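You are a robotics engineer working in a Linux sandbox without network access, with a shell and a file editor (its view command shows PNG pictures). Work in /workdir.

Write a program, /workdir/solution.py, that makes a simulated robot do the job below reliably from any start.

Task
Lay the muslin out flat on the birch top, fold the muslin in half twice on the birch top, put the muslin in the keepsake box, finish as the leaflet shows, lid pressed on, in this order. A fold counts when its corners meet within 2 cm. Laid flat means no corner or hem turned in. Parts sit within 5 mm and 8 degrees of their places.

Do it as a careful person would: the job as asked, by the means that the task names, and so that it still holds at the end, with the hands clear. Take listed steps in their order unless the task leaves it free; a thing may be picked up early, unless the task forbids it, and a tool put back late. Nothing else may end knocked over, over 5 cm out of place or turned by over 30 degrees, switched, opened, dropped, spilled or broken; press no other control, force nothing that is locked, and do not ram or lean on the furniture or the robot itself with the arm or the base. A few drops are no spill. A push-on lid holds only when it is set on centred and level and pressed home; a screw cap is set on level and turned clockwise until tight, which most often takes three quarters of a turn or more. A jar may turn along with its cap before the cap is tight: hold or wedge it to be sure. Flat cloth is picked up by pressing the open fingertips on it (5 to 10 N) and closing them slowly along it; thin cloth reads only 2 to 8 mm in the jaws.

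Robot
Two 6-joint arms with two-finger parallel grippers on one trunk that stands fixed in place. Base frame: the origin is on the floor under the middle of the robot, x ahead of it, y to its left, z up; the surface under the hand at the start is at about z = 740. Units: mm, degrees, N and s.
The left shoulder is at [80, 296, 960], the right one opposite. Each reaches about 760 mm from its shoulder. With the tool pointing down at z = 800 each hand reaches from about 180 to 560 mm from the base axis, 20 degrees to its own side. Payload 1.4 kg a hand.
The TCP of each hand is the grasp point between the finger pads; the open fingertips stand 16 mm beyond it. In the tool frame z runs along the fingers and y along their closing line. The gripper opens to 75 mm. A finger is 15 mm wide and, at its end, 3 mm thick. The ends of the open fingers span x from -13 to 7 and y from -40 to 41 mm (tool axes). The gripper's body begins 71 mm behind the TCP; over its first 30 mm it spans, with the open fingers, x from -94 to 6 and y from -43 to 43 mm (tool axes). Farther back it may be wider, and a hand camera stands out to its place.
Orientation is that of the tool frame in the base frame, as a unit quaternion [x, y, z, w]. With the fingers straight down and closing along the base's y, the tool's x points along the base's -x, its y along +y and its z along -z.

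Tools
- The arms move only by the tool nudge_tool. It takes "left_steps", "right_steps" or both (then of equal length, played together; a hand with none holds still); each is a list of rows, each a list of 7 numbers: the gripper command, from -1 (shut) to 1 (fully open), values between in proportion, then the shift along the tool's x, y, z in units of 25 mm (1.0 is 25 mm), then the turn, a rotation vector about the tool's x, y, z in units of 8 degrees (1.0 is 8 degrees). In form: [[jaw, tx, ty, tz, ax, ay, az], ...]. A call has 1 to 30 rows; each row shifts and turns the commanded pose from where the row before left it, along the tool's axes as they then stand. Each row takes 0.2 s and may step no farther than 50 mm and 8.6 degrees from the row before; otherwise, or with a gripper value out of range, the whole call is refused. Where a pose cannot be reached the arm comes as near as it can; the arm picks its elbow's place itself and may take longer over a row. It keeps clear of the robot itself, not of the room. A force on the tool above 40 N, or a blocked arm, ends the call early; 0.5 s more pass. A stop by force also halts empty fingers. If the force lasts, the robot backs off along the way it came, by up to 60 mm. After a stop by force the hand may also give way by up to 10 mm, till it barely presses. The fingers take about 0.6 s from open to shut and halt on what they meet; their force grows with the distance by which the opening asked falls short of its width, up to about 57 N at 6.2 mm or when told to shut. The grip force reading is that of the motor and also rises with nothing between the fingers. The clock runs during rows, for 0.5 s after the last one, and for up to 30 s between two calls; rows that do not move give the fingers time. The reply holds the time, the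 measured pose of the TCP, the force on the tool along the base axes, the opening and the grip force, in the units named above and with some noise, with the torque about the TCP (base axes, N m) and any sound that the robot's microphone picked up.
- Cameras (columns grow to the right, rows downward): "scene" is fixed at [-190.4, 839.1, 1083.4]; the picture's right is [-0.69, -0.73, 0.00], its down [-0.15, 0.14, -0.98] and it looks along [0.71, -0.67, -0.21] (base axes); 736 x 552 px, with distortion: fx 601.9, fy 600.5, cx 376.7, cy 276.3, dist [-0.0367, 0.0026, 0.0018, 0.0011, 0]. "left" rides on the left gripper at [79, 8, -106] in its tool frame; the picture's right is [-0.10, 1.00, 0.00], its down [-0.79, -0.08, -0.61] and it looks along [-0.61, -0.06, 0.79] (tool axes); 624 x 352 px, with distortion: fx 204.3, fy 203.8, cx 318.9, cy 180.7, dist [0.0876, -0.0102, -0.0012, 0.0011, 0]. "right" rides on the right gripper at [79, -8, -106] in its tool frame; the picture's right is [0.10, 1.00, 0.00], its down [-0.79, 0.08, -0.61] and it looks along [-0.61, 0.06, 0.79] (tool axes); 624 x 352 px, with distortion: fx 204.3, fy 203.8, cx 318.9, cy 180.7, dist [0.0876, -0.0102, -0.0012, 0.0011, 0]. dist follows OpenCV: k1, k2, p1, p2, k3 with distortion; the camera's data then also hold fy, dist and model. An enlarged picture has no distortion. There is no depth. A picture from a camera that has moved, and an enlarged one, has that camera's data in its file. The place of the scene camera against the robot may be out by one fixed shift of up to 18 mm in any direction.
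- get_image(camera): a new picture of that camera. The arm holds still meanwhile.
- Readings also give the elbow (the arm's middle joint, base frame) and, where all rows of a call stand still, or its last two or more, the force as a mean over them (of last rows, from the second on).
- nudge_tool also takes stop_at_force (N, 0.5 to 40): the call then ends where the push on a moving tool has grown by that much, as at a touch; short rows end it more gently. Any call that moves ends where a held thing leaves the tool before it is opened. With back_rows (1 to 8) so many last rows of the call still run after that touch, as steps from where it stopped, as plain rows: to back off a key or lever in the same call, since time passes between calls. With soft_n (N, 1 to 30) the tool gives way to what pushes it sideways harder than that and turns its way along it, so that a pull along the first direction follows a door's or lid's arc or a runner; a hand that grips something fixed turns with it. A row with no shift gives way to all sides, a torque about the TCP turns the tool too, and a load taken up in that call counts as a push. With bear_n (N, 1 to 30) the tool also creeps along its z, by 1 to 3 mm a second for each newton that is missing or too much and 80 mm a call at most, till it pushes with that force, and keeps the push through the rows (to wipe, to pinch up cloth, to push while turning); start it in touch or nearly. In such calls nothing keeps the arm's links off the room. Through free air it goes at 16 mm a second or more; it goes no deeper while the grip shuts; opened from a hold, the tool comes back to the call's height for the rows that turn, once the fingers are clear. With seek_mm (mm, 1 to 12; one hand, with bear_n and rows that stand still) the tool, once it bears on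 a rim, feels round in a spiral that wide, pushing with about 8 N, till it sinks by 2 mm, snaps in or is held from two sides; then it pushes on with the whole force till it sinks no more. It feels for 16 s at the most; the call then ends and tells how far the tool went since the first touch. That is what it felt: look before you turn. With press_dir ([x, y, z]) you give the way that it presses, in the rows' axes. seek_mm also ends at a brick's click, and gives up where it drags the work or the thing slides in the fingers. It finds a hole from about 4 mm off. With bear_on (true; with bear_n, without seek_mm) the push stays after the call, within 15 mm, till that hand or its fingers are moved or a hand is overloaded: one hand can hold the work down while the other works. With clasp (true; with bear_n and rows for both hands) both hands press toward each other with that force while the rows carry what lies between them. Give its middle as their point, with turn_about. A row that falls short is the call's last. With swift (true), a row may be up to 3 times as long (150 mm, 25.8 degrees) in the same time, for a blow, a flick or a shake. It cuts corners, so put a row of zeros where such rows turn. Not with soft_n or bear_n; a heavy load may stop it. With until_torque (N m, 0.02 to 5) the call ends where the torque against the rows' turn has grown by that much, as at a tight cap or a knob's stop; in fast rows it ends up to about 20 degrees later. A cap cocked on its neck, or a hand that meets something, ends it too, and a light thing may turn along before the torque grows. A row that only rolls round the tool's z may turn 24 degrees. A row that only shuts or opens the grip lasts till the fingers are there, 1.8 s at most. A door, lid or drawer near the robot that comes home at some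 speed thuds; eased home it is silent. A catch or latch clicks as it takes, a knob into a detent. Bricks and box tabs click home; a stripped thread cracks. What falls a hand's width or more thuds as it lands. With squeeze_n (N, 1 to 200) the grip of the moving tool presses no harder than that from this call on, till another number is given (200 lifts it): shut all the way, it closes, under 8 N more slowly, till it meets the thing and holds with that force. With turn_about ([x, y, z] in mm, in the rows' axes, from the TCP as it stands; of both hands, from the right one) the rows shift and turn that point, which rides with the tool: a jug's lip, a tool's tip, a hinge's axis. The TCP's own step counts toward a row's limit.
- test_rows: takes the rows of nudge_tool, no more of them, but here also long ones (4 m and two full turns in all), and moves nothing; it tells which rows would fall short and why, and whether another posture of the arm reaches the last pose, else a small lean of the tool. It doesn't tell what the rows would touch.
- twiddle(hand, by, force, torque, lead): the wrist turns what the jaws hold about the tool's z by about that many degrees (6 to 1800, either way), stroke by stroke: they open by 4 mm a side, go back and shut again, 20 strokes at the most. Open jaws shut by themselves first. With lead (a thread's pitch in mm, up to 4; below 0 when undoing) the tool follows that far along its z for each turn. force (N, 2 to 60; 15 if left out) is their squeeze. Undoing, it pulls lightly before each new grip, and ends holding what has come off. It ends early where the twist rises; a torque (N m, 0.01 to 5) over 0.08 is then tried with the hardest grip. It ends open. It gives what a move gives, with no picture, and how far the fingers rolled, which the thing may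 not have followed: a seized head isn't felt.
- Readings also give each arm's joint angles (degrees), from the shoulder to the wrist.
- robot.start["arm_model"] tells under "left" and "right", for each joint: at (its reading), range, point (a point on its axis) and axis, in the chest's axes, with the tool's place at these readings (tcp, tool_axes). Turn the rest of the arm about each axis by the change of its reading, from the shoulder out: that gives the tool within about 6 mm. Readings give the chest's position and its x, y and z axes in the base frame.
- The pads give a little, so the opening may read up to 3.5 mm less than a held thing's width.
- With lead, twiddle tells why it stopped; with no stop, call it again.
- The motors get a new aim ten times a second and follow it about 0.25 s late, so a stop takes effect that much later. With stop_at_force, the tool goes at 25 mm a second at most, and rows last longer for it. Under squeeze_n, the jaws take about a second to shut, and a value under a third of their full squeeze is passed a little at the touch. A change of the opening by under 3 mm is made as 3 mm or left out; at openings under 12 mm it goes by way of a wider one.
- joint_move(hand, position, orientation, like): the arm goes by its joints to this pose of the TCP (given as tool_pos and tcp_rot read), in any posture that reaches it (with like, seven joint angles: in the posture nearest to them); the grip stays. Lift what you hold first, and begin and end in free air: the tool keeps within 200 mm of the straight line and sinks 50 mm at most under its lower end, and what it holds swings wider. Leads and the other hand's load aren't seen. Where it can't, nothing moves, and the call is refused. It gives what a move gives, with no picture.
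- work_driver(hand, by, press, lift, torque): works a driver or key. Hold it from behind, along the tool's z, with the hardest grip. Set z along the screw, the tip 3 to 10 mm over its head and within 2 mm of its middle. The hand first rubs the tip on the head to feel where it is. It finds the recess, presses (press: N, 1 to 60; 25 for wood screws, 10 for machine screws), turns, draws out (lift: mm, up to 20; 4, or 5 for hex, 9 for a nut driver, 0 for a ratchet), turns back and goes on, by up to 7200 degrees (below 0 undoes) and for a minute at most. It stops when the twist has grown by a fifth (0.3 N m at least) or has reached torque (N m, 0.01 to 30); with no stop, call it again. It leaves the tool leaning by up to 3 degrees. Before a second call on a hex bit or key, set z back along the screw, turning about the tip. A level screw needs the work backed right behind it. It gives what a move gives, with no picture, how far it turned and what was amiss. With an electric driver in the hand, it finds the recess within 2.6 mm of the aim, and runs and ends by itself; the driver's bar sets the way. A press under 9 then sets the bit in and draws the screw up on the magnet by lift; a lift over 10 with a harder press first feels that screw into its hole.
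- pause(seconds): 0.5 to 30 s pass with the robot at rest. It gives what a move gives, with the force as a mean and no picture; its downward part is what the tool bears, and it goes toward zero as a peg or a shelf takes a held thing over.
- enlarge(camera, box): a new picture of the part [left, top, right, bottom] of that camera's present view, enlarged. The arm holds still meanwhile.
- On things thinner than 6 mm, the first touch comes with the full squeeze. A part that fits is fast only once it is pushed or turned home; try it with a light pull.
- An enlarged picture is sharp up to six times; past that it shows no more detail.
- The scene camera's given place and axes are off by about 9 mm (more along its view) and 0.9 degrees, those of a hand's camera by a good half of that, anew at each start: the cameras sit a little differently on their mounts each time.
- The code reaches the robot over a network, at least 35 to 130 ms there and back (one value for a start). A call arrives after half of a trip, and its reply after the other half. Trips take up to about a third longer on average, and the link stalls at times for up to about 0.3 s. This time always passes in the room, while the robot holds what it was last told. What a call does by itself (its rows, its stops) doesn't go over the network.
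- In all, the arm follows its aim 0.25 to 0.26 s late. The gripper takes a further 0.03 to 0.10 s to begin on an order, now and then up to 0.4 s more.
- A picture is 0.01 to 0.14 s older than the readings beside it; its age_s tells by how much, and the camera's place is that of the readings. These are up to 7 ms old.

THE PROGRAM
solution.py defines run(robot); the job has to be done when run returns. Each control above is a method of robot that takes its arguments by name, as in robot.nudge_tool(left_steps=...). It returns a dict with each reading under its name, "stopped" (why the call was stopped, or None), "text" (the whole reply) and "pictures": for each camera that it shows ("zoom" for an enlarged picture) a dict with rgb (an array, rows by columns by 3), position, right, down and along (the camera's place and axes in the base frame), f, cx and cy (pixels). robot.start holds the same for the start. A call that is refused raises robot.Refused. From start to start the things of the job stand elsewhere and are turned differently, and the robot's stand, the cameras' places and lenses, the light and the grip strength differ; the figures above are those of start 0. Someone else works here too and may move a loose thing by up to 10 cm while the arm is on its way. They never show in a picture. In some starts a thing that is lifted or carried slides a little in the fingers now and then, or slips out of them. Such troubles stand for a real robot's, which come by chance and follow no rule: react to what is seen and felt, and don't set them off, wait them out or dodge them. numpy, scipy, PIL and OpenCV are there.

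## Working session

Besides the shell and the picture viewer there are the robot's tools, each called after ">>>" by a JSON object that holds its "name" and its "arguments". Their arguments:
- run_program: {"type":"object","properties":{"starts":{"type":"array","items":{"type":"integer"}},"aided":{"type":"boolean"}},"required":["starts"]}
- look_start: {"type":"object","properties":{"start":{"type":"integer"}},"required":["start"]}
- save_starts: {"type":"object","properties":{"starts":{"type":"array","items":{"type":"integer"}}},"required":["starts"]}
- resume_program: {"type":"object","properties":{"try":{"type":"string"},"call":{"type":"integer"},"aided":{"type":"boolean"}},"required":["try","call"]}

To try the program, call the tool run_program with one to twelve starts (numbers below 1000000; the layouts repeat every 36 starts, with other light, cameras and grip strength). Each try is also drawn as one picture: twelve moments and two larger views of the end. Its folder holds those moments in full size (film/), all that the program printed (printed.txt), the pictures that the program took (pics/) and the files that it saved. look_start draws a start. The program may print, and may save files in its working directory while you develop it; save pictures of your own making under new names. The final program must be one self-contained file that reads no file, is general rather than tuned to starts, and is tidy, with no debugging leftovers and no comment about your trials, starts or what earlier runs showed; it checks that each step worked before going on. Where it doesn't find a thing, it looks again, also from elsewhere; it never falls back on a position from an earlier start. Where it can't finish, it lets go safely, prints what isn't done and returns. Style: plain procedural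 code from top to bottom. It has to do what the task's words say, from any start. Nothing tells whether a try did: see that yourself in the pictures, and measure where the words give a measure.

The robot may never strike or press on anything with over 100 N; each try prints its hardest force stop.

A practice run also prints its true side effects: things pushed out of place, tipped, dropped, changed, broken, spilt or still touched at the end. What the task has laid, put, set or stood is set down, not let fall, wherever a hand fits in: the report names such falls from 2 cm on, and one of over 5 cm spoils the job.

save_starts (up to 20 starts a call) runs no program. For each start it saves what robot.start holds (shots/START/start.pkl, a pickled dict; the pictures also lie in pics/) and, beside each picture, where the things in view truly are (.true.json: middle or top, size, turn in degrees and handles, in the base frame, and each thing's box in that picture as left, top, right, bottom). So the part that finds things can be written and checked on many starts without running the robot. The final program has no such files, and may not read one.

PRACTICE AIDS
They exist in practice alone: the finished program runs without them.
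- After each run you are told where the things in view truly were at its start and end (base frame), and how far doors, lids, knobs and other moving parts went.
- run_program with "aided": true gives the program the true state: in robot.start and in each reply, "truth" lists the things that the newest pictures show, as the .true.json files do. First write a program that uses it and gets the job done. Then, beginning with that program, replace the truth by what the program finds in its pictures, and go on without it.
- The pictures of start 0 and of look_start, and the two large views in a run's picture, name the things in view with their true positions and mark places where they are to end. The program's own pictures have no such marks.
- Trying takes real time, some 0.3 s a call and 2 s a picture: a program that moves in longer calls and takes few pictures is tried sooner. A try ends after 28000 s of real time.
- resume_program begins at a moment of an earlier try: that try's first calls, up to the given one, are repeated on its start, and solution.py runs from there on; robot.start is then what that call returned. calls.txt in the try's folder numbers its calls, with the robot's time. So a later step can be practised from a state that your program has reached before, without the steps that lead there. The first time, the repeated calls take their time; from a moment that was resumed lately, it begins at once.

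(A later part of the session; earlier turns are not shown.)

>>> {"name": "run_program", "arguments": {"starts": [3,4,6,7,9,11,12,17,24,30,33,34], "aided": true}}

```text
start 3: the program ran to its end; ended at 900 s after 652 calls; force stops 0; side effects: none; picture: runs/127_start3/film.png
truly, at the start (base frame, mm): muslin middle [482.0, 32.0, 761.0], its own corners [[398.0, 53.0, 746.0], [441.0, -11.0, 741.0], [567.0, 3.0, 741.0], [490.0, 116.0, 741.0]], 23% lying open; birch top top [536.0, -5.0, 740.0], turned -90.0 degrees; keepsake box inside top [375.0, 315.0, 744.0], turned -90.0 degrees; little tray middle [563.0, -213.0, 756.0], turned -88.0 degrees; tooth tin middle [542.0, -375.0, 758.0], turned -169.0 degrees; toy brick middle [612.0, -378.0, 755.0], turned 0.0 degrees; keepsake lid middle [381.0, -191.0, 769.0], turned -14.0 degrees; room light switch middle [300.0, -483.0, 1150.0], slid to -0.0 (shut 0.0, open 4.0); keepsake box middle [375.0, 315.0, 775.0], turned -90.0 degrees; lid board middle [438.0, -248.0, 743.0], turned -88.0 degrees
truly, at the end (base frame, mm): muslin middle [395.0, 97.0, 743.0], its own corners [[494.0, 235.0, 746.0], [478.0, -24.0, 742.0], [314.0, -37.0, 746.0], [317.0, 221.0, 742.0]], 72% lying open; birch top top [536.0, -5.0, 740.0], turned -90.0 degrees; little tray middle [563.0, -213.0, 756.0], turned -88.0 degrees; tooth tin middle [542.0, -375.0, 758.0], turned -169.0 degrees; toy brick middle [612.0, -378.0, 755.0], turned 0.0 degrees; keepsake lid middle [310.0, -242.0, 769.0], turned 0.0 degrees; lid board middle [438.0, -248.0, 743.0], turned -88.0 degrees; keepsake box middle [536.0, 557.0, 775.0], turned -89.0 degrees; pink kit box left lid wing middle [540.0, 247.0, 411.0], turned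 to 0.0 degrees (shut 90.0, open 0.0); pink baby t-shirt middle [741.0, 88.0, 770.0], its own corners (two of the hem, then the upper outer ends) [[681.0, 52.0, 742.0], [722.0, 73.0, 741.0], [817.0, 38.0, 744.0], [698.0, 179.0, 741.0]], the middle of its top edge [816.0, 132.0, 749.0], 24% lying open
truly, parts that move: room light switch slides from 0 (shut) to 4 (open) mm: -0 at the start, -0 to -0 on the way, -0 at the end; pink kit box left lid wing turns from 90 (shut) to 0 (open) degrees: 0 at the start, 0 to 0 on the way, 0 at the end; pink kit box lid flap turns from 90 (shut) to 0 (open) degrees: 0 at the start, 0 to 0 on the way, 0 at the end; pink kit box lid turns from 90 (shut) to 0 (open) degrees: -0 at the start, -0 to -0 on the way, -0 at the end

start 4: the program ran to its end; ended at 685 s after 518 calls; force stops 0; side effects: none; picture: runs/127_start4/film.png
truly, at the start (base frame, mm): muslin middle [514.0, 34.0, 763.0], its own corners [[431.0, 76.0, 760.0], [471.0, -1.0, 741.0], [568.0, -50.0, 742.0], [497.0, 100.0, 740.0]], 21% lying open; birch top top [536.0, -5.0, 740.0], turned -90.0 degrees; keepsake box inside top [375.0, 315.0, 744.0], turned -90.0 degrees; little tray middle [588.0, -254.0, 756.0], turned -96.0 degrees; tooth tin middle [528.0, -412.0, 758.0], turned -38.0 degrees; toy brick middle [424.0, -370.0, 758.0], turned 82.0 degrees; keepsake lid middle [405.0, -198.0, 769.0], turned 16.0 degrees; keepsake box middle [375.0, 315.0, 775.0], turned -90.0 degrees; lid board middle [460.0, -272.0, 743.0], turned -96.0 degrees
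truly, at the end (base frame, mm): muslin middle [524.0, 576.0, 751.0], its own corners [[462.0, 639.0, 747.0], [453.0, 626.0, 751.0], [457.0, 640.0, 745.0], [476.0, 643.0, 746.0]], 26% lying open; birch top top [536.0, -5.0, 740.0], turned -90.0 degrees; keepsake box inside top [536.0, 555.0, 744.0], turned -90.0 degrees; little tray middle [588.0, -254.0, 756.0], turned -96.0 degrees; tooth tin middle [528.0, -412.0, 758.0], turned -38.0 degrees; toy brick middle [424.0, -370.0, 758.0], turned 82.0 degrees; keepsake lid middle [310.0, -226.0, 769.0], turned 0.0 degrees; keepsake box middle [536.0, 555.0, 775.0], turned -90.0 degrees; room light switch middle [300.0, -483.0, 1150.0], slid to -0.0 (shut 0.0, open 4.0); lid board middle [460.0, -272.0, 743.0], turned -96.0 degrees; leaflet middle [749.0, 470.0, 873.0], turned -90.0 degrees
truly, parts that move: room light switch slides from 0 (shut) to 4 (open) mm: -0 at the start, -0 to -0 on the way, -0 at the end

start 6: the program ran to its end; ended at 901 s after 677 calls; force stops 0; side effects: muslin is still touched; picture: runs/127_start6/film.png
truly, at the start (base frame, mm): muslin middle [468.0, 30.0, 758.0], its own corners [[371.0, 55.0, 746.0], [412.0, -16.0, 740.0], [520.0, -63.0, 741.0], [474.0, 125.0, 741.0]], 27% lying open; birch top top [536.0, -5.0, 740.0], turned -90.0 degrees; keepsake box inside top [375.0, 315.0, 744.0], turned -90.0 degrees; little tray middle [572.0, -196.0, 756.0], turned -84.0 degrees; tooth tin middle [584.0, -338.0, 758.0], turned -84.0 degrees; toy brick middle [520.0, -377.0, 757.0], turned -95.0 degrees; keepsake lid middle [400.0, -223.0, 769.0], turned -84.0 degrees; keepsake box middle [375.0, 315.0, 775.0], turned -90.0 degrees; lid board middle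 [451.0, -242.0, 743.0], turned -84.0 degrees
truly, at the end (base frame, mm): muslin middle [478.0, 81.0, 905.0], its own corners [[485.0, 224.0, 1012.0], [481.0, -34.0, 1030.0], [467.0, -37.0, 796.0], [488.0, 200.0, 769.0]], 14% lying open; birch top top [536.0, -5.0, 740.0], turned -90.0 degrees; keepsake box inside top [539.0, 556.0, 744.0], turned -90.0 degrees; little tray middle [572.0, -196.0, 756.0], turned -84.0 degrees; tooth tin middle [584.0, -338.0, 758.0], turned -84.0 degrees; toy brick middle [520.0, -377.0, 756.0], turned -95.0 degrees; keepsake lid middle [313.0, -241.0, 769.0], turned -90.0 degrees; lid board middle [451.0, -242.0, 743.0], turned -84.0 degrees; pink baby t-shirt middle [741.0, 88.0, 770.0], its own corners (two of the hem, then the upper outer ends) [[681.0, 52.0, 742.0], [722.0, 73.0, 741.0], [817.0, 38.0, 744.0], [698.0, 179.0, 741.0]], the middle of its top edge [816.0, 132.0, 749.0], 24% lying open; leaflet middle [748.0, -255.0, 873.0], turned -91.0 degrees; leaflet middle [749.0, 470.0, 873.0], turned -90.0 degrees; keepsake box middle [539.0, 556.0, 775.0], turned -90.0 degrees

start 7: the program ran to its end; ended at 532 s after 419 calls; force stops 0; side effects: none; picture: runs/127_start7/film.png
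truly, at the start (base frame, mm): muslin middle [476.0, -52.0, 760.0], its own corners [[388.0, -30.0, 741.0], [432.0, -102.0, 741.0], [533.0, -80.0, 741.0], [506.0, 37.0, 740.0]], 22% lying open; birch top top [536.0, -105.0, 740.0], turned -90.0 degrees; keepsake box inside top [375.0, 215.0, 744.0], turned -90.0 degrees; little tray middle [584.0, -333.0, 756.0], turned -93.0 degrees; tooth tin middle [572.0, -475.0, 758.0], turned -93.0 degrees; toy brick middle [423.0, -502.0, 756.0], turned 139.0 degrees; keepsake lid middle [383.0, -271.0, 769.0], turned 11.0 degrees; keepsake box middle [375.0, 215.0, 775.0], turned -90.0 degrees; lid board middle [456.0, -358.0, 743.0], turned -93.0 degrees
truly, at the end (base frame, mm): muslin middle [517.0, 474.0, 753.0], its own corners [[447.0, 501.0, 745.0], [453.0, 503.0, 744.0], [443.0, 500.0, 747.0], [443.0, 517.0, 747.0]], 23% lying open; birch top top [536.0, -105.0, 740.0], turned -90.0 degrees; keepsake box inside top [536.0, 457.0, 744.0], turned -90.0 degrees; little tray middle [584.0, -333.0, 756.0], turned -93.0 degrees; tooth tin middle [572.0, -475.0, 758.0], turned -93.0 degrees; toy brick middle [423.0, -502.0, 756.0], turned 139.0 degrees; keepsake lid middle [313.0, -342.0, 769.0], turned 0.0 degrees; keepsake box middle [536.0, 457.0, 775.0], turned -90.0 degrees; lid board middle [456.0, -358.0, 743.0], turned -93.0 degrees; leaflet middle [749.0, 370.0, 873.0], turned -90.0 degrees

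start 9: the program ran to its end; ended at 515 s after 418 calls; force stops 0; side effects: none; picture: runs/127_start9/film.png
truly, at the start (base frame, mm): muslin middle [491.0, 53.0, 760.0], its own corners [[400.0, 66.0, 744.0], [431.0, 9.0, 741.0], [547.0, -12.0, 741.0], [534.0, 155.0, 741.0]], 24% lying open; birch top top [536.0, -5.0, 740.0], turned -90.0 degrees; keepsake box inside top [375.0, 315.0, 744.0], turned -90.0 degrees; little tray middle [575.0, -263.0, 756.0], turned -92.0 degrees; tooth tin middle [566.0, -405.0, 758.0], turned -92.0 degrees; toy brick middle [374.0, -385.0, 758.0], turned -169.0 degrees; keepsake lid middle [392.0, -177.0, 768.0], turned -7.0 degrees; keepsake box middle [375.0, 315.0, 775.0], turned -90.0 degrees; lid board middle [448.0, -290.0, 743.0], turned -92.0 degrees
truly, at the end (base frame, mm): muslin middle [528.0, 568.0, 750.0], its own corners [[462.0, 626.0, 747.0], [465.0, 627.0, 747.0], [468.0, 635.0, 746.0], [463.0, 619.0, 749.0]], 25% lying open; birch top top [536.0, -5.0, 740.0], turned -90.0 degrees; keepsake box inside top [537.0, 558.0, 744.0], turned -90.0 degrees; little tray middle [575.0, -263.0, 756.0], turned -92.0 degrees; tooth tin middle [566.0, -405.0, 758.0], turned -92.0 degrees; toy brick middle [374.0, -385.0, 758.0], turned -169.0 degrees; keepsake lid middle [311.0, -237.0, 768.0], turned 0.0 degrees; keepsake box middle [537.0, 558.0, 775.0], turned -90.0 degrees; lid board middle [448.0, -290.0, 743.0], turned -92.0 degrees; leaflet middle [749.0, 470.0, 873.0], turned -90.0 degrees
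truly, parts that move: room light switch slides from 0 (shut) to 4 (open) mm: -0 at the start, -0 to -0 on the way, -0 at the end

start 11: the program ran to its end; ended at 590 s after 437 calls; force stops 0; side effects: none; picture: runs/127_start11/film.png
truly, at the start (base frame, mm): muslin middle [515.0, 37.0, 758.0], its own corners [[415.0, 50.0, 749.0], [471.0, -8.0, 741.0], [569.0, -49.0, 742.0], [557.0, 141.0, 741.0]], 25% lying open; birch top top [536.0, -5.0, 740.0], turned -90.0 degrees; keepsake box inside top [375.0, 315.0, 744.0], turned -90.0 degrees; little tray middle [566.0, -243.0, 756.0], turned -90.0 degrees; tooth tin middle [609.0, -409.0, 757.0], turned 171.0 degrees; toy brick middle [493.0, -388.0, 758.0], turned 83.0 degrees; keepsake lid middle [392.0, -250.0, 769.0], turned -90.0 degrees; keepsake box middle [375.0, 315.0, 775.0], turned -90.0 degrees; lid board middle [440.0, -275.0, 743.0], turned -90.0 degrees; room light switch middle [300.0, -483.0, 1150.0], slid to -0.0 (shut 0.0, open 4.0)
truly, at the end (base frame, mm): muslin middle [527.0, 575.0, 753.0], its own corners [[470.0, 635.0, 747.0], [468.0, 634.0, 745.0], [474.0, 646.0, 745.0], [465.0, 624.0, 746.0]], 23% lying open; birch top top [536.0, -5.0, 740.0], turned -90.0 degrees; keepsake box inside top [537.0, 558.0, 744.0], turned -90.0 degrees; little tray middle [566.0, -243.0, 756.0], turned -90.0 degrees; tooth tin middle [609.0, -409.0, 757.0], turned 171.0 degrees; toy brick middle [493.0, -388.0, 758.0], turned 84.0 degrees; keepsake lid middle [311.0, -241.0, 768.0], turned -90.0 degrees; keepsake box middle [537.0, 558.0, 775.0], turned -90.0 degrees; room light switch middle [300.0, -483.0, 1150.0], slid to -0.0 (shut 0.0, open 4.0); lid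 board middle [440.0, -275.0, 743.0], turned -90.0 degrees; leaflet middle [749.0, 470.0, 873.0], turned -90.0 degrees
truly, parts that move: room light switch slides from 0 (shut) to 4 (open) mm: -0 at the start, -0 to -0 on the way, -0 at the end

start 12: the program ran to its end; ended at 668 s after 536 calls; force stops 1, the hardest at 40 N; side effects: none; picture: runs/127_start12/film.png
truly, at the start (base frame, mm): muslin middle [470.0, 42.0, 763.0], its own corners [[390.0, 89.0, 741.0], [411.0, -9.0, 740.0], [523.0, 19.0, 741.0], [496.0, 148.0, 741.0]], 23% lying open; birch top top [536.0, -5.0, 740.0], turned -90.0 degrees; keepsake box inside top [375.0, 315.0, 744.0], turned -90.0 degrees; little tray middle [580.0, -253.0, 756.0], turned -91.0 degrees; tooth tin middle [574.0, -395.0, 758.0], turned -91.0 degrees; toy brick middle [472.0, -402.0, 758.0], turned -91.0 degrees; keepsake lid middle [403.0, -177.0, 769.0], turned -72.0 degrees; room light switch middle [300.0, -483.0, 1150.0], slid to -0.0 (shut 0.0, open 4.0); keepsake box middle [375.0, 315.0, 775.0], turned -90.0 degrees; lid board middle [454.0, -283.0, 743.0], turned -91.0 degrees
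truly, at the end (base frame, mm): muslin middle [520.0, 568.0, 755.0], its own corners [[443.0, 613.0, 762.0], [451.0, 601.0, 753.0], [460.0, 626.0, 771.0], [449.0, 601.0, 763.0]], 24% lying open; birch top top [536.0, -5.0, 740.0], turned -90.0 degrees; keepsake box inside top [533.0, 560.0, 744.0], turned -89.0 degrees; little tray middle [580.0, -253.0, 756.0], turned -91.0 degrees; tooth tin middle [574.0, -395.0, 758.0], turned -91.0 degrees; toy brick middle [472.0, -402.0, 758.0], turned -91.0 degrees; keepsake lid middle [308.0, -242.0, 768.0], turned -90.0 degrees; keepsake box middle [533.0, 560.0, 775.0], turned -89.0 degrees; lid board middle [454.0, -283.0, 743.0], turned -91.0 degrees; leaflet middle [749.0, 470.0, 873.0], turned -90.0 degrees
truly, parts that move: room light switch slides from 0 (shut) to 4 (open) mm: -0 at the start, -0 to -0 on the way, -0 at the end

start 17: the program ran to its end; ended at 613 s after 473 calls; force stops 0; side effects: none; picture: runs/127_start17/film.png
truly, at the start (base frame, mm): muslin middle [408.0, 51.0, 759.0], its own corners [[330.0, 84.0, 741.0], [356.0, 11.0, 741.0], [471.0, 33.0, 741.0], [458.0, 151.0, 741.0]], 23% lying open; birch top top [486.0, -5.0, 740.0], turned -90.0 degrees; keepsake box inside top [325.0, 315.0, 744.0], turned -90.0 degrees; little tray middle [510.0, -227.0, 756.0], turned -88.0 degrees; tooth tin middle [531.0, -374.0, 758.0], turned -132.0 degrees; toy brick middle [408.0, -381.0, 758.0], turned -88.0 degrees; keepsake lid middle [311.0, -178.0, 769.0], turned -174.0 degrees; keepsake box middle [325.0, 315.0, 775.0], turned -90.0 degrees; lid board middle [385.0, -262.0, 743.0], turned -88.0 degrees; pink baby t-shirt middle [691.0, 88.0, 770.0], its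 own corners (two of the hem, then the upper outer ends) [[631.0, 52.0, 742.0], [672.0, 73.0, 741.0], [767.0, 38.0, 744.0], [648.0, 179.0, 741.0]], the middle of its top edge [766.0, 132.0, 749.0], 24% lying open; leaflet middle [690.0, -258.0, 873.0], turned -89.0 degrees
truly, at the end (base frame, mm): muslin middle [466.0, 586.0, 749.0], its own corners [[395.0, 634.0, 756.0], [426.0, 622.0, 745.0], [398.0, 647.0, 748.0], [398.0, 641.0, 754.0]], 25% lying open; birch top top [486.0, -5.0, 740.0], turned -90.0 degrees; keepsake box inside top [485.0, 557.0, 744.0], turned -89.0 degrees; little tray middle [510.0, -227.0, 756.0], turned -88.0 degrees; tooth tin middle [531.0, -374.0, 758.0], turned -132.0 degrees; toy brick middle [408.0, -381.0, 758.0], turned -88.0 degrees; keepsake lid middle [265.0, -233.0, 768.0], turned -180.0 degrees; keepsake box middle [485.0, 557.0, 775.0], turned -89.0 degrees; lid board middle [385.0, -262.0, 743.0], turned -88.0 degrees; leaflet middle [699.0, 470.0, 873.0], turned -90.0 degrees; leaflet middle [690.0, -258.0, 873.0], turned -89.0 degrees
truly, parts that move: room light switch slides from 0 (shut) to 4 (open) mm: -0 at the start, -0 to -0 on the way, -0 at the end

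start 24: the program ran to its end; ended at 557 s after 444 calls; force stops 0; side effects: none; picture: runs/127_start24/film.png
truly, at the start (base frame, mm): muslin middle [409.0, -50.0, 759.0], its own corners [[326.0, 11.0, 745.0], [357.0, -77.0, 742.0], [435.0, -159.0, 741.0], [426.0, 24.0, 740.0]], 24% lying open; keepsake box inside top [375.0, 215.0, 744.0], turned -90.0 degrees; little tray middle [568.0, -363.0, 756.0], turned -98.0 degrees; tooth tin middle [547.0, -517.0, 758.0], turned -102.0 degrees; toy brick middle [487.0, -509.0, 758.0], turned 159.0 degrees; keepsake lid middle [394.0, -347.0, 769.0], turned -98.0 degrees; room light switch middle [300.0, -583.0, 1150.0], slid to -0.0 (shut 0.0, open 4.0); keepsake box middle [375.0, 215.0, 775.0], turned -90.0 degrees; lid board middle [438.0, -378.0, 743.0], turned -98.0 degrees
truly, at the end (base frame, mm): muslin middle [520.0, 486.0, 747.0], its own corners [[444.0, 522.0, 759.0], [458.0, 523.0, 744.0], [439.0, 532.0, 748.0], [439.0, 524.0, 747.0]], 26% lying open; birch top top [536.0, -105.0, 740.0], turned -90.0 degrees; keepsake box inside top [535.0, 463.0, 744.0], turned -90.0 degrees; little tray middle [568.0, -363.0, 756.0], turned -98.0 degrees; tooth tin middle [547.0, -517.0, 758.0], turned -102.0 degrees; toy brick middle [487.0, -509.0, 758.0], turned 159.0 degrees; keepsake lid middle [310.0, -341.0, 769.0], turned -90.0 degrees; keepsake box middle [535.0, 463.0, 775.0], turned -90.0 degrees; lid board middle [438.0, -378.0, 743.0], turned -98.0 degrees; leaflet middle [749.0, 370.0, 873.0], turned -90.0 degrees; room light switch middle [300.0, -583.0, 1150.0], slid to -0.0 (shut 0.0, open 4.0)
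truly, parts that move: room light switch slides from 0 (shut) to 4 (open) mm: -0 at the start, -0 to -0 on the way, -0 at the end

start 30: the program ran to its end; ended at 907 s after 651 calls; force stops 0; side effects: muslin is still touched; picture: runs/127_start30/film.png
truly, at the start (base frame, mm): muslin middle [449.0, 46.0, 760.0], its own corners [[360.0, 62.0, 741.0], [405.0, 7.0, 741.0], [529.0, 9.0, 744.0], [473.0, 138.0, 741.0]], 25% lying open; birch top top [486.0, -5.0, 740.0], turned -90.0 degrees; keepsake box inside top [325.0, 315.0, 744.0], turned -90.0 degrees; little tray middle [521.0, -229.0, 756.0], turned -88.0 degrees; tooth tin middle [549.0, -404.0, 757.0], turned -58.0 degrees; toy brick middle [457.0, -369.0, 758.0], turned 50.0 degrees; keepsake lid middle [331.0, -199.0, 769.0], turned 79.0 degrees; room light switch middle [250.0, -483.0, 1150.0], slid to -0.0 (shut 0.0, open 4.0); keepsake box middle [325.0, 315.0, 775.0], turned -90.0 degrees; lid board middle [396.0, -265.0, 743.0], turned -88.0 degrees; pink baby t-shirt middle [691.0, 88.0, 770.0], its own corners (two of the hem, then the upper outer ends) [[631.0, 52.0, 742.0], [672.0, 73.0, 741.0], [767.0, 38.0, 744.0], [648.0, 179.0, 741.0]], the middle of its top edge [766.0, 132.0, 749.0], 24% lying open
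truly, at the end (base frame, mm): muslin middle [470.0, 573.0, 758.0], its own corners [[426.0, 605.0, 817.0], [438.0, 603.0, 800.0], [419.0, 593.0, 817.0], [424.0, 601.0, 821.0]], 22% lying open; birch top top [486.0, -5.0, 740.0], turned -90.0 degrees; keepsake box inside top [487.0, 557.0, 744.0], turned -89.0 degrees; little tray middle [521.0, -229.0, 756.0], turned -88.0 degrees; tooth tin middle [549.0, -404.0, 757.0], turned -58.0 degrees; toy brick middle [457.0, -369.0, 758.0], turned 50.0 degrees; keepsake lid middle [264.0, -243.0, 769.0], turned 91.0 degrees; keepsake box middle [487.0, 557.0, 775.0], turned -89.0 degrees; room light switch middle [250.0, -483.0, 1150.0], slid to -0.0 (shut 0.0, open 4.0); lid board middle [396.0, -265.0, 743.0], turned -88.0 degrees; leaflet middle [699.0, 470.0, 873.0], turned -90.0 degrees; leaflet middle [695.0, -258.0, 873.0], turned -89.0 degrees
truly, parts that move: room light switch slides from 0 (shut) to 4 (open) mm: -0 at the start, -0 to -0 on the way, -0 at the end

start 33: the program ran to its end; ended at 839 s after 636 calls; force stops 0; side effects: none; picture: runs/127_start33/film.png
truly, at the start (base frame, mm): muslin middle [388.0, 41.0, 758.0], its own corners [[286.0, 65.0, 744.0], [332.0, -32.0, 741.0], [446.0, -41.0, 742.0], [432.0, 124.0, 741.0]], 27% lying open; birch top top [436.0, -5.0, 740.0], turned -90.0 degrees; keepsake box inside top [275.0, 315.0, 744.0], turned -90.0 degrees; little tray middle [465.0, -157.0, 756.0], turned -91.0 degrees; tooth tin middle [466.0, -319.0, 758.0], turned -78.0 degrees; toy brick middle [326.0, -409.0, 756.0], turned -111.0 degrees; keepsake lid middle [266.0, -228.0, 769.0], turned -173.0 degrees; keepsake box middle [275.0, 315.0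, 775.0], turned -90.0 degrees; lid board middle [338.0, -264.0, 743.0], turned -90.0 degrees; pink baby t-shirt middle [641.0, 88.0, 770.0], its own corners (two of the hem, then the upper outer ends) [[581.0, 52.0, 742.0], [622.0, 73.0, 741.0], [717.0, 38.0, 744.0], [598.0, 179.0, 741.0]], the middle of its top edge [716.0, 132.0, 749.0], 24% lying open; leaflet middle [641.0, -280.0, 873.0], turned -90.0 degrees; leaflet middle [649.0, 470.0, 873.0], turned -90.0 degrees
truly, at the end (base frame, mm): muslin middle [415.0, 578.0, 750.0], its own corners [[350.0, 623.0, 762.0], [363.0, 635.0, 758.0], [341.0, 635.0, 751.0], [342.0, 629.0, 751.0]], 26% lying open; birch top top [436.0, -5.0, 740.0], turned -90.0 degrees; keepsake box inside top [435.0, 558.0, 744.0], turned -90.0 degrees; little tray middle [463.0, -161.0, 756.0], turned -91.0 degrees; tooth tin middle [466.0, -319.0, 758.0], turned -78.0 degrees; toy brick middle [326.0, -409.0, 756.0], turned -111.0 degrees; keepsake lid middle [268.0, -242.0, 769.0], turned -180.0 degrees; keepsake box middle [435.0, 558.0, 775.0], turned -90.0 degrees; lid board middle [338.0, -264.0, 743.0], turned -90.0 degrees; leaflet middle [649.0, 470.0, 873.0], turned -90.0 degrees; leaflet middle [641.0, -280.0, 873.0], turned -90.0 degrees
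truly, parts that move: room light switch slides from 0 (shut) to 4 (open) mm: -0 at the start, -0 to -0 on the way, -0 at the end; pink kit box left back ear turns from 90 (shut) to 0 (open) degrees: 0 at the start, 0 to 0 on the way, 0 at the end; pink kit box left lid wing turns from 90 (shut) to 0 (open) degrees: 0 at the start, 0 to 0 on the way, 0 at the end; pink kit box lid flap turns from 90 (shut) to 0 (open) degrees: 0 at the start, 0 to 0 on the way, 0 at the end; pink kit box left side turns from 90 (shut) to 0 (open) degrees: -0 at the start, -0 to -0 on the way, -0 at the end; pink kit box left front ear turns from 90 (shut) to 0 (open) degrees: -0 at the start, -0 to -0 on the way, -0 at the end; pink kit box back wall turns from 90 (shut) to 0 (open) degrees: -0 at the start, -0 to -0 on the way, -0 at the end; pink kit box front wall turns from 90 (shut) to 0 (open) degrees: -0 at the start, -0 to -0 on the way, -0 at the end

start 34: the program ran to its end; ended at 623 s after 481 calls; force stops 0; side effects: keep box tipped; keep box on the floor; picture: runs/127_start34/film.png
truly, at the start (base frame, mm): muslin middle [390.0, 26.0, 761.0], its own corners [[302.0, 54.0, 744.0], [347.0, -12.0, 741.0], [471.0, -22.0, 742.0], [399.0, 136.0, 741.0]], 24% lying open; birch top top [436.0, -5.0, 740.0], turned -90.0 degrees; keepsake box inside top [275.0, 315.0, 744.0], turned -90.0 degrees; little tray middle [492.0, -262.0, 756.0], turned -91.0 degrees; tooth tin middle [492.0, -417.0, 758.0], turned -119.0 degrees; toy brick middle [387.0, -440.0, 756.0], turned -176.0 degrees; keepsake lid middle [321.0, -204.0, 769.0], turned 84.0 degrees; room light switch middle [200.0, -483.0, 1150.0], slid to -0.0 (shut 0.0, open 4.0);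 lid board middle [366.0, -292.0, 743.0], turned -91.0 degrees; keepsake box middle [275.0, 315.0, 775.0], turned -90.0 degrees; leaflet middle [649.0, -275.0, 873.0], turned -90.0 degrees; pink baby t-shirt middle [641.0, 88.0, 770.0], its own corners (two of the hem, then the upper outer ends) [[581.0, 52.0, 742.0], [622.0, 73.0, 741.0], [717.0, 38.0, 744.0], [598.0, 179.0, 741.0]], the middle of its top edge [716.0, 132.0, 749.0], 24% lying open
truly, at the end (base frame, mm): muslin middle [415.0, 581.0, 746.0], its own corners [[357.0, 640.0, 753.0], [359.0, 642.0, 746.0], [357.0, 640.0, 746.0], [355.0, 634.0, 752.0]], 24% lying open; birch top top [436.0, -5.0, 740.0], turned -90.0 degrees; little tray middle [492.0, -262.0, 756.0], turned -91.0 degrees; toy brick middle [387.0, -440.0, 756.0], turned -176.0 degrees; keepsake lid middle [264.0, -243.0, 769.0], turned 90.0 degrees; lid board middle [366.0, -292.0, 743.0], turned -91.0 degrees; room light switch middle [200.0, -483.0, 1150.0], slid to -0.0 (shut 0.0, open 4.0); leaflet middle [649.0, 470.0, 873.0], turned -90.0 degrees; leaflet middle [649.0, -275.0, 873.0], turned -90.0 degrees
truly, parts that move: room light switch slides from 0 (shut) to 4 (open) mm: -0 at the start, -0 to -0 on the way, -0 at the end
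```

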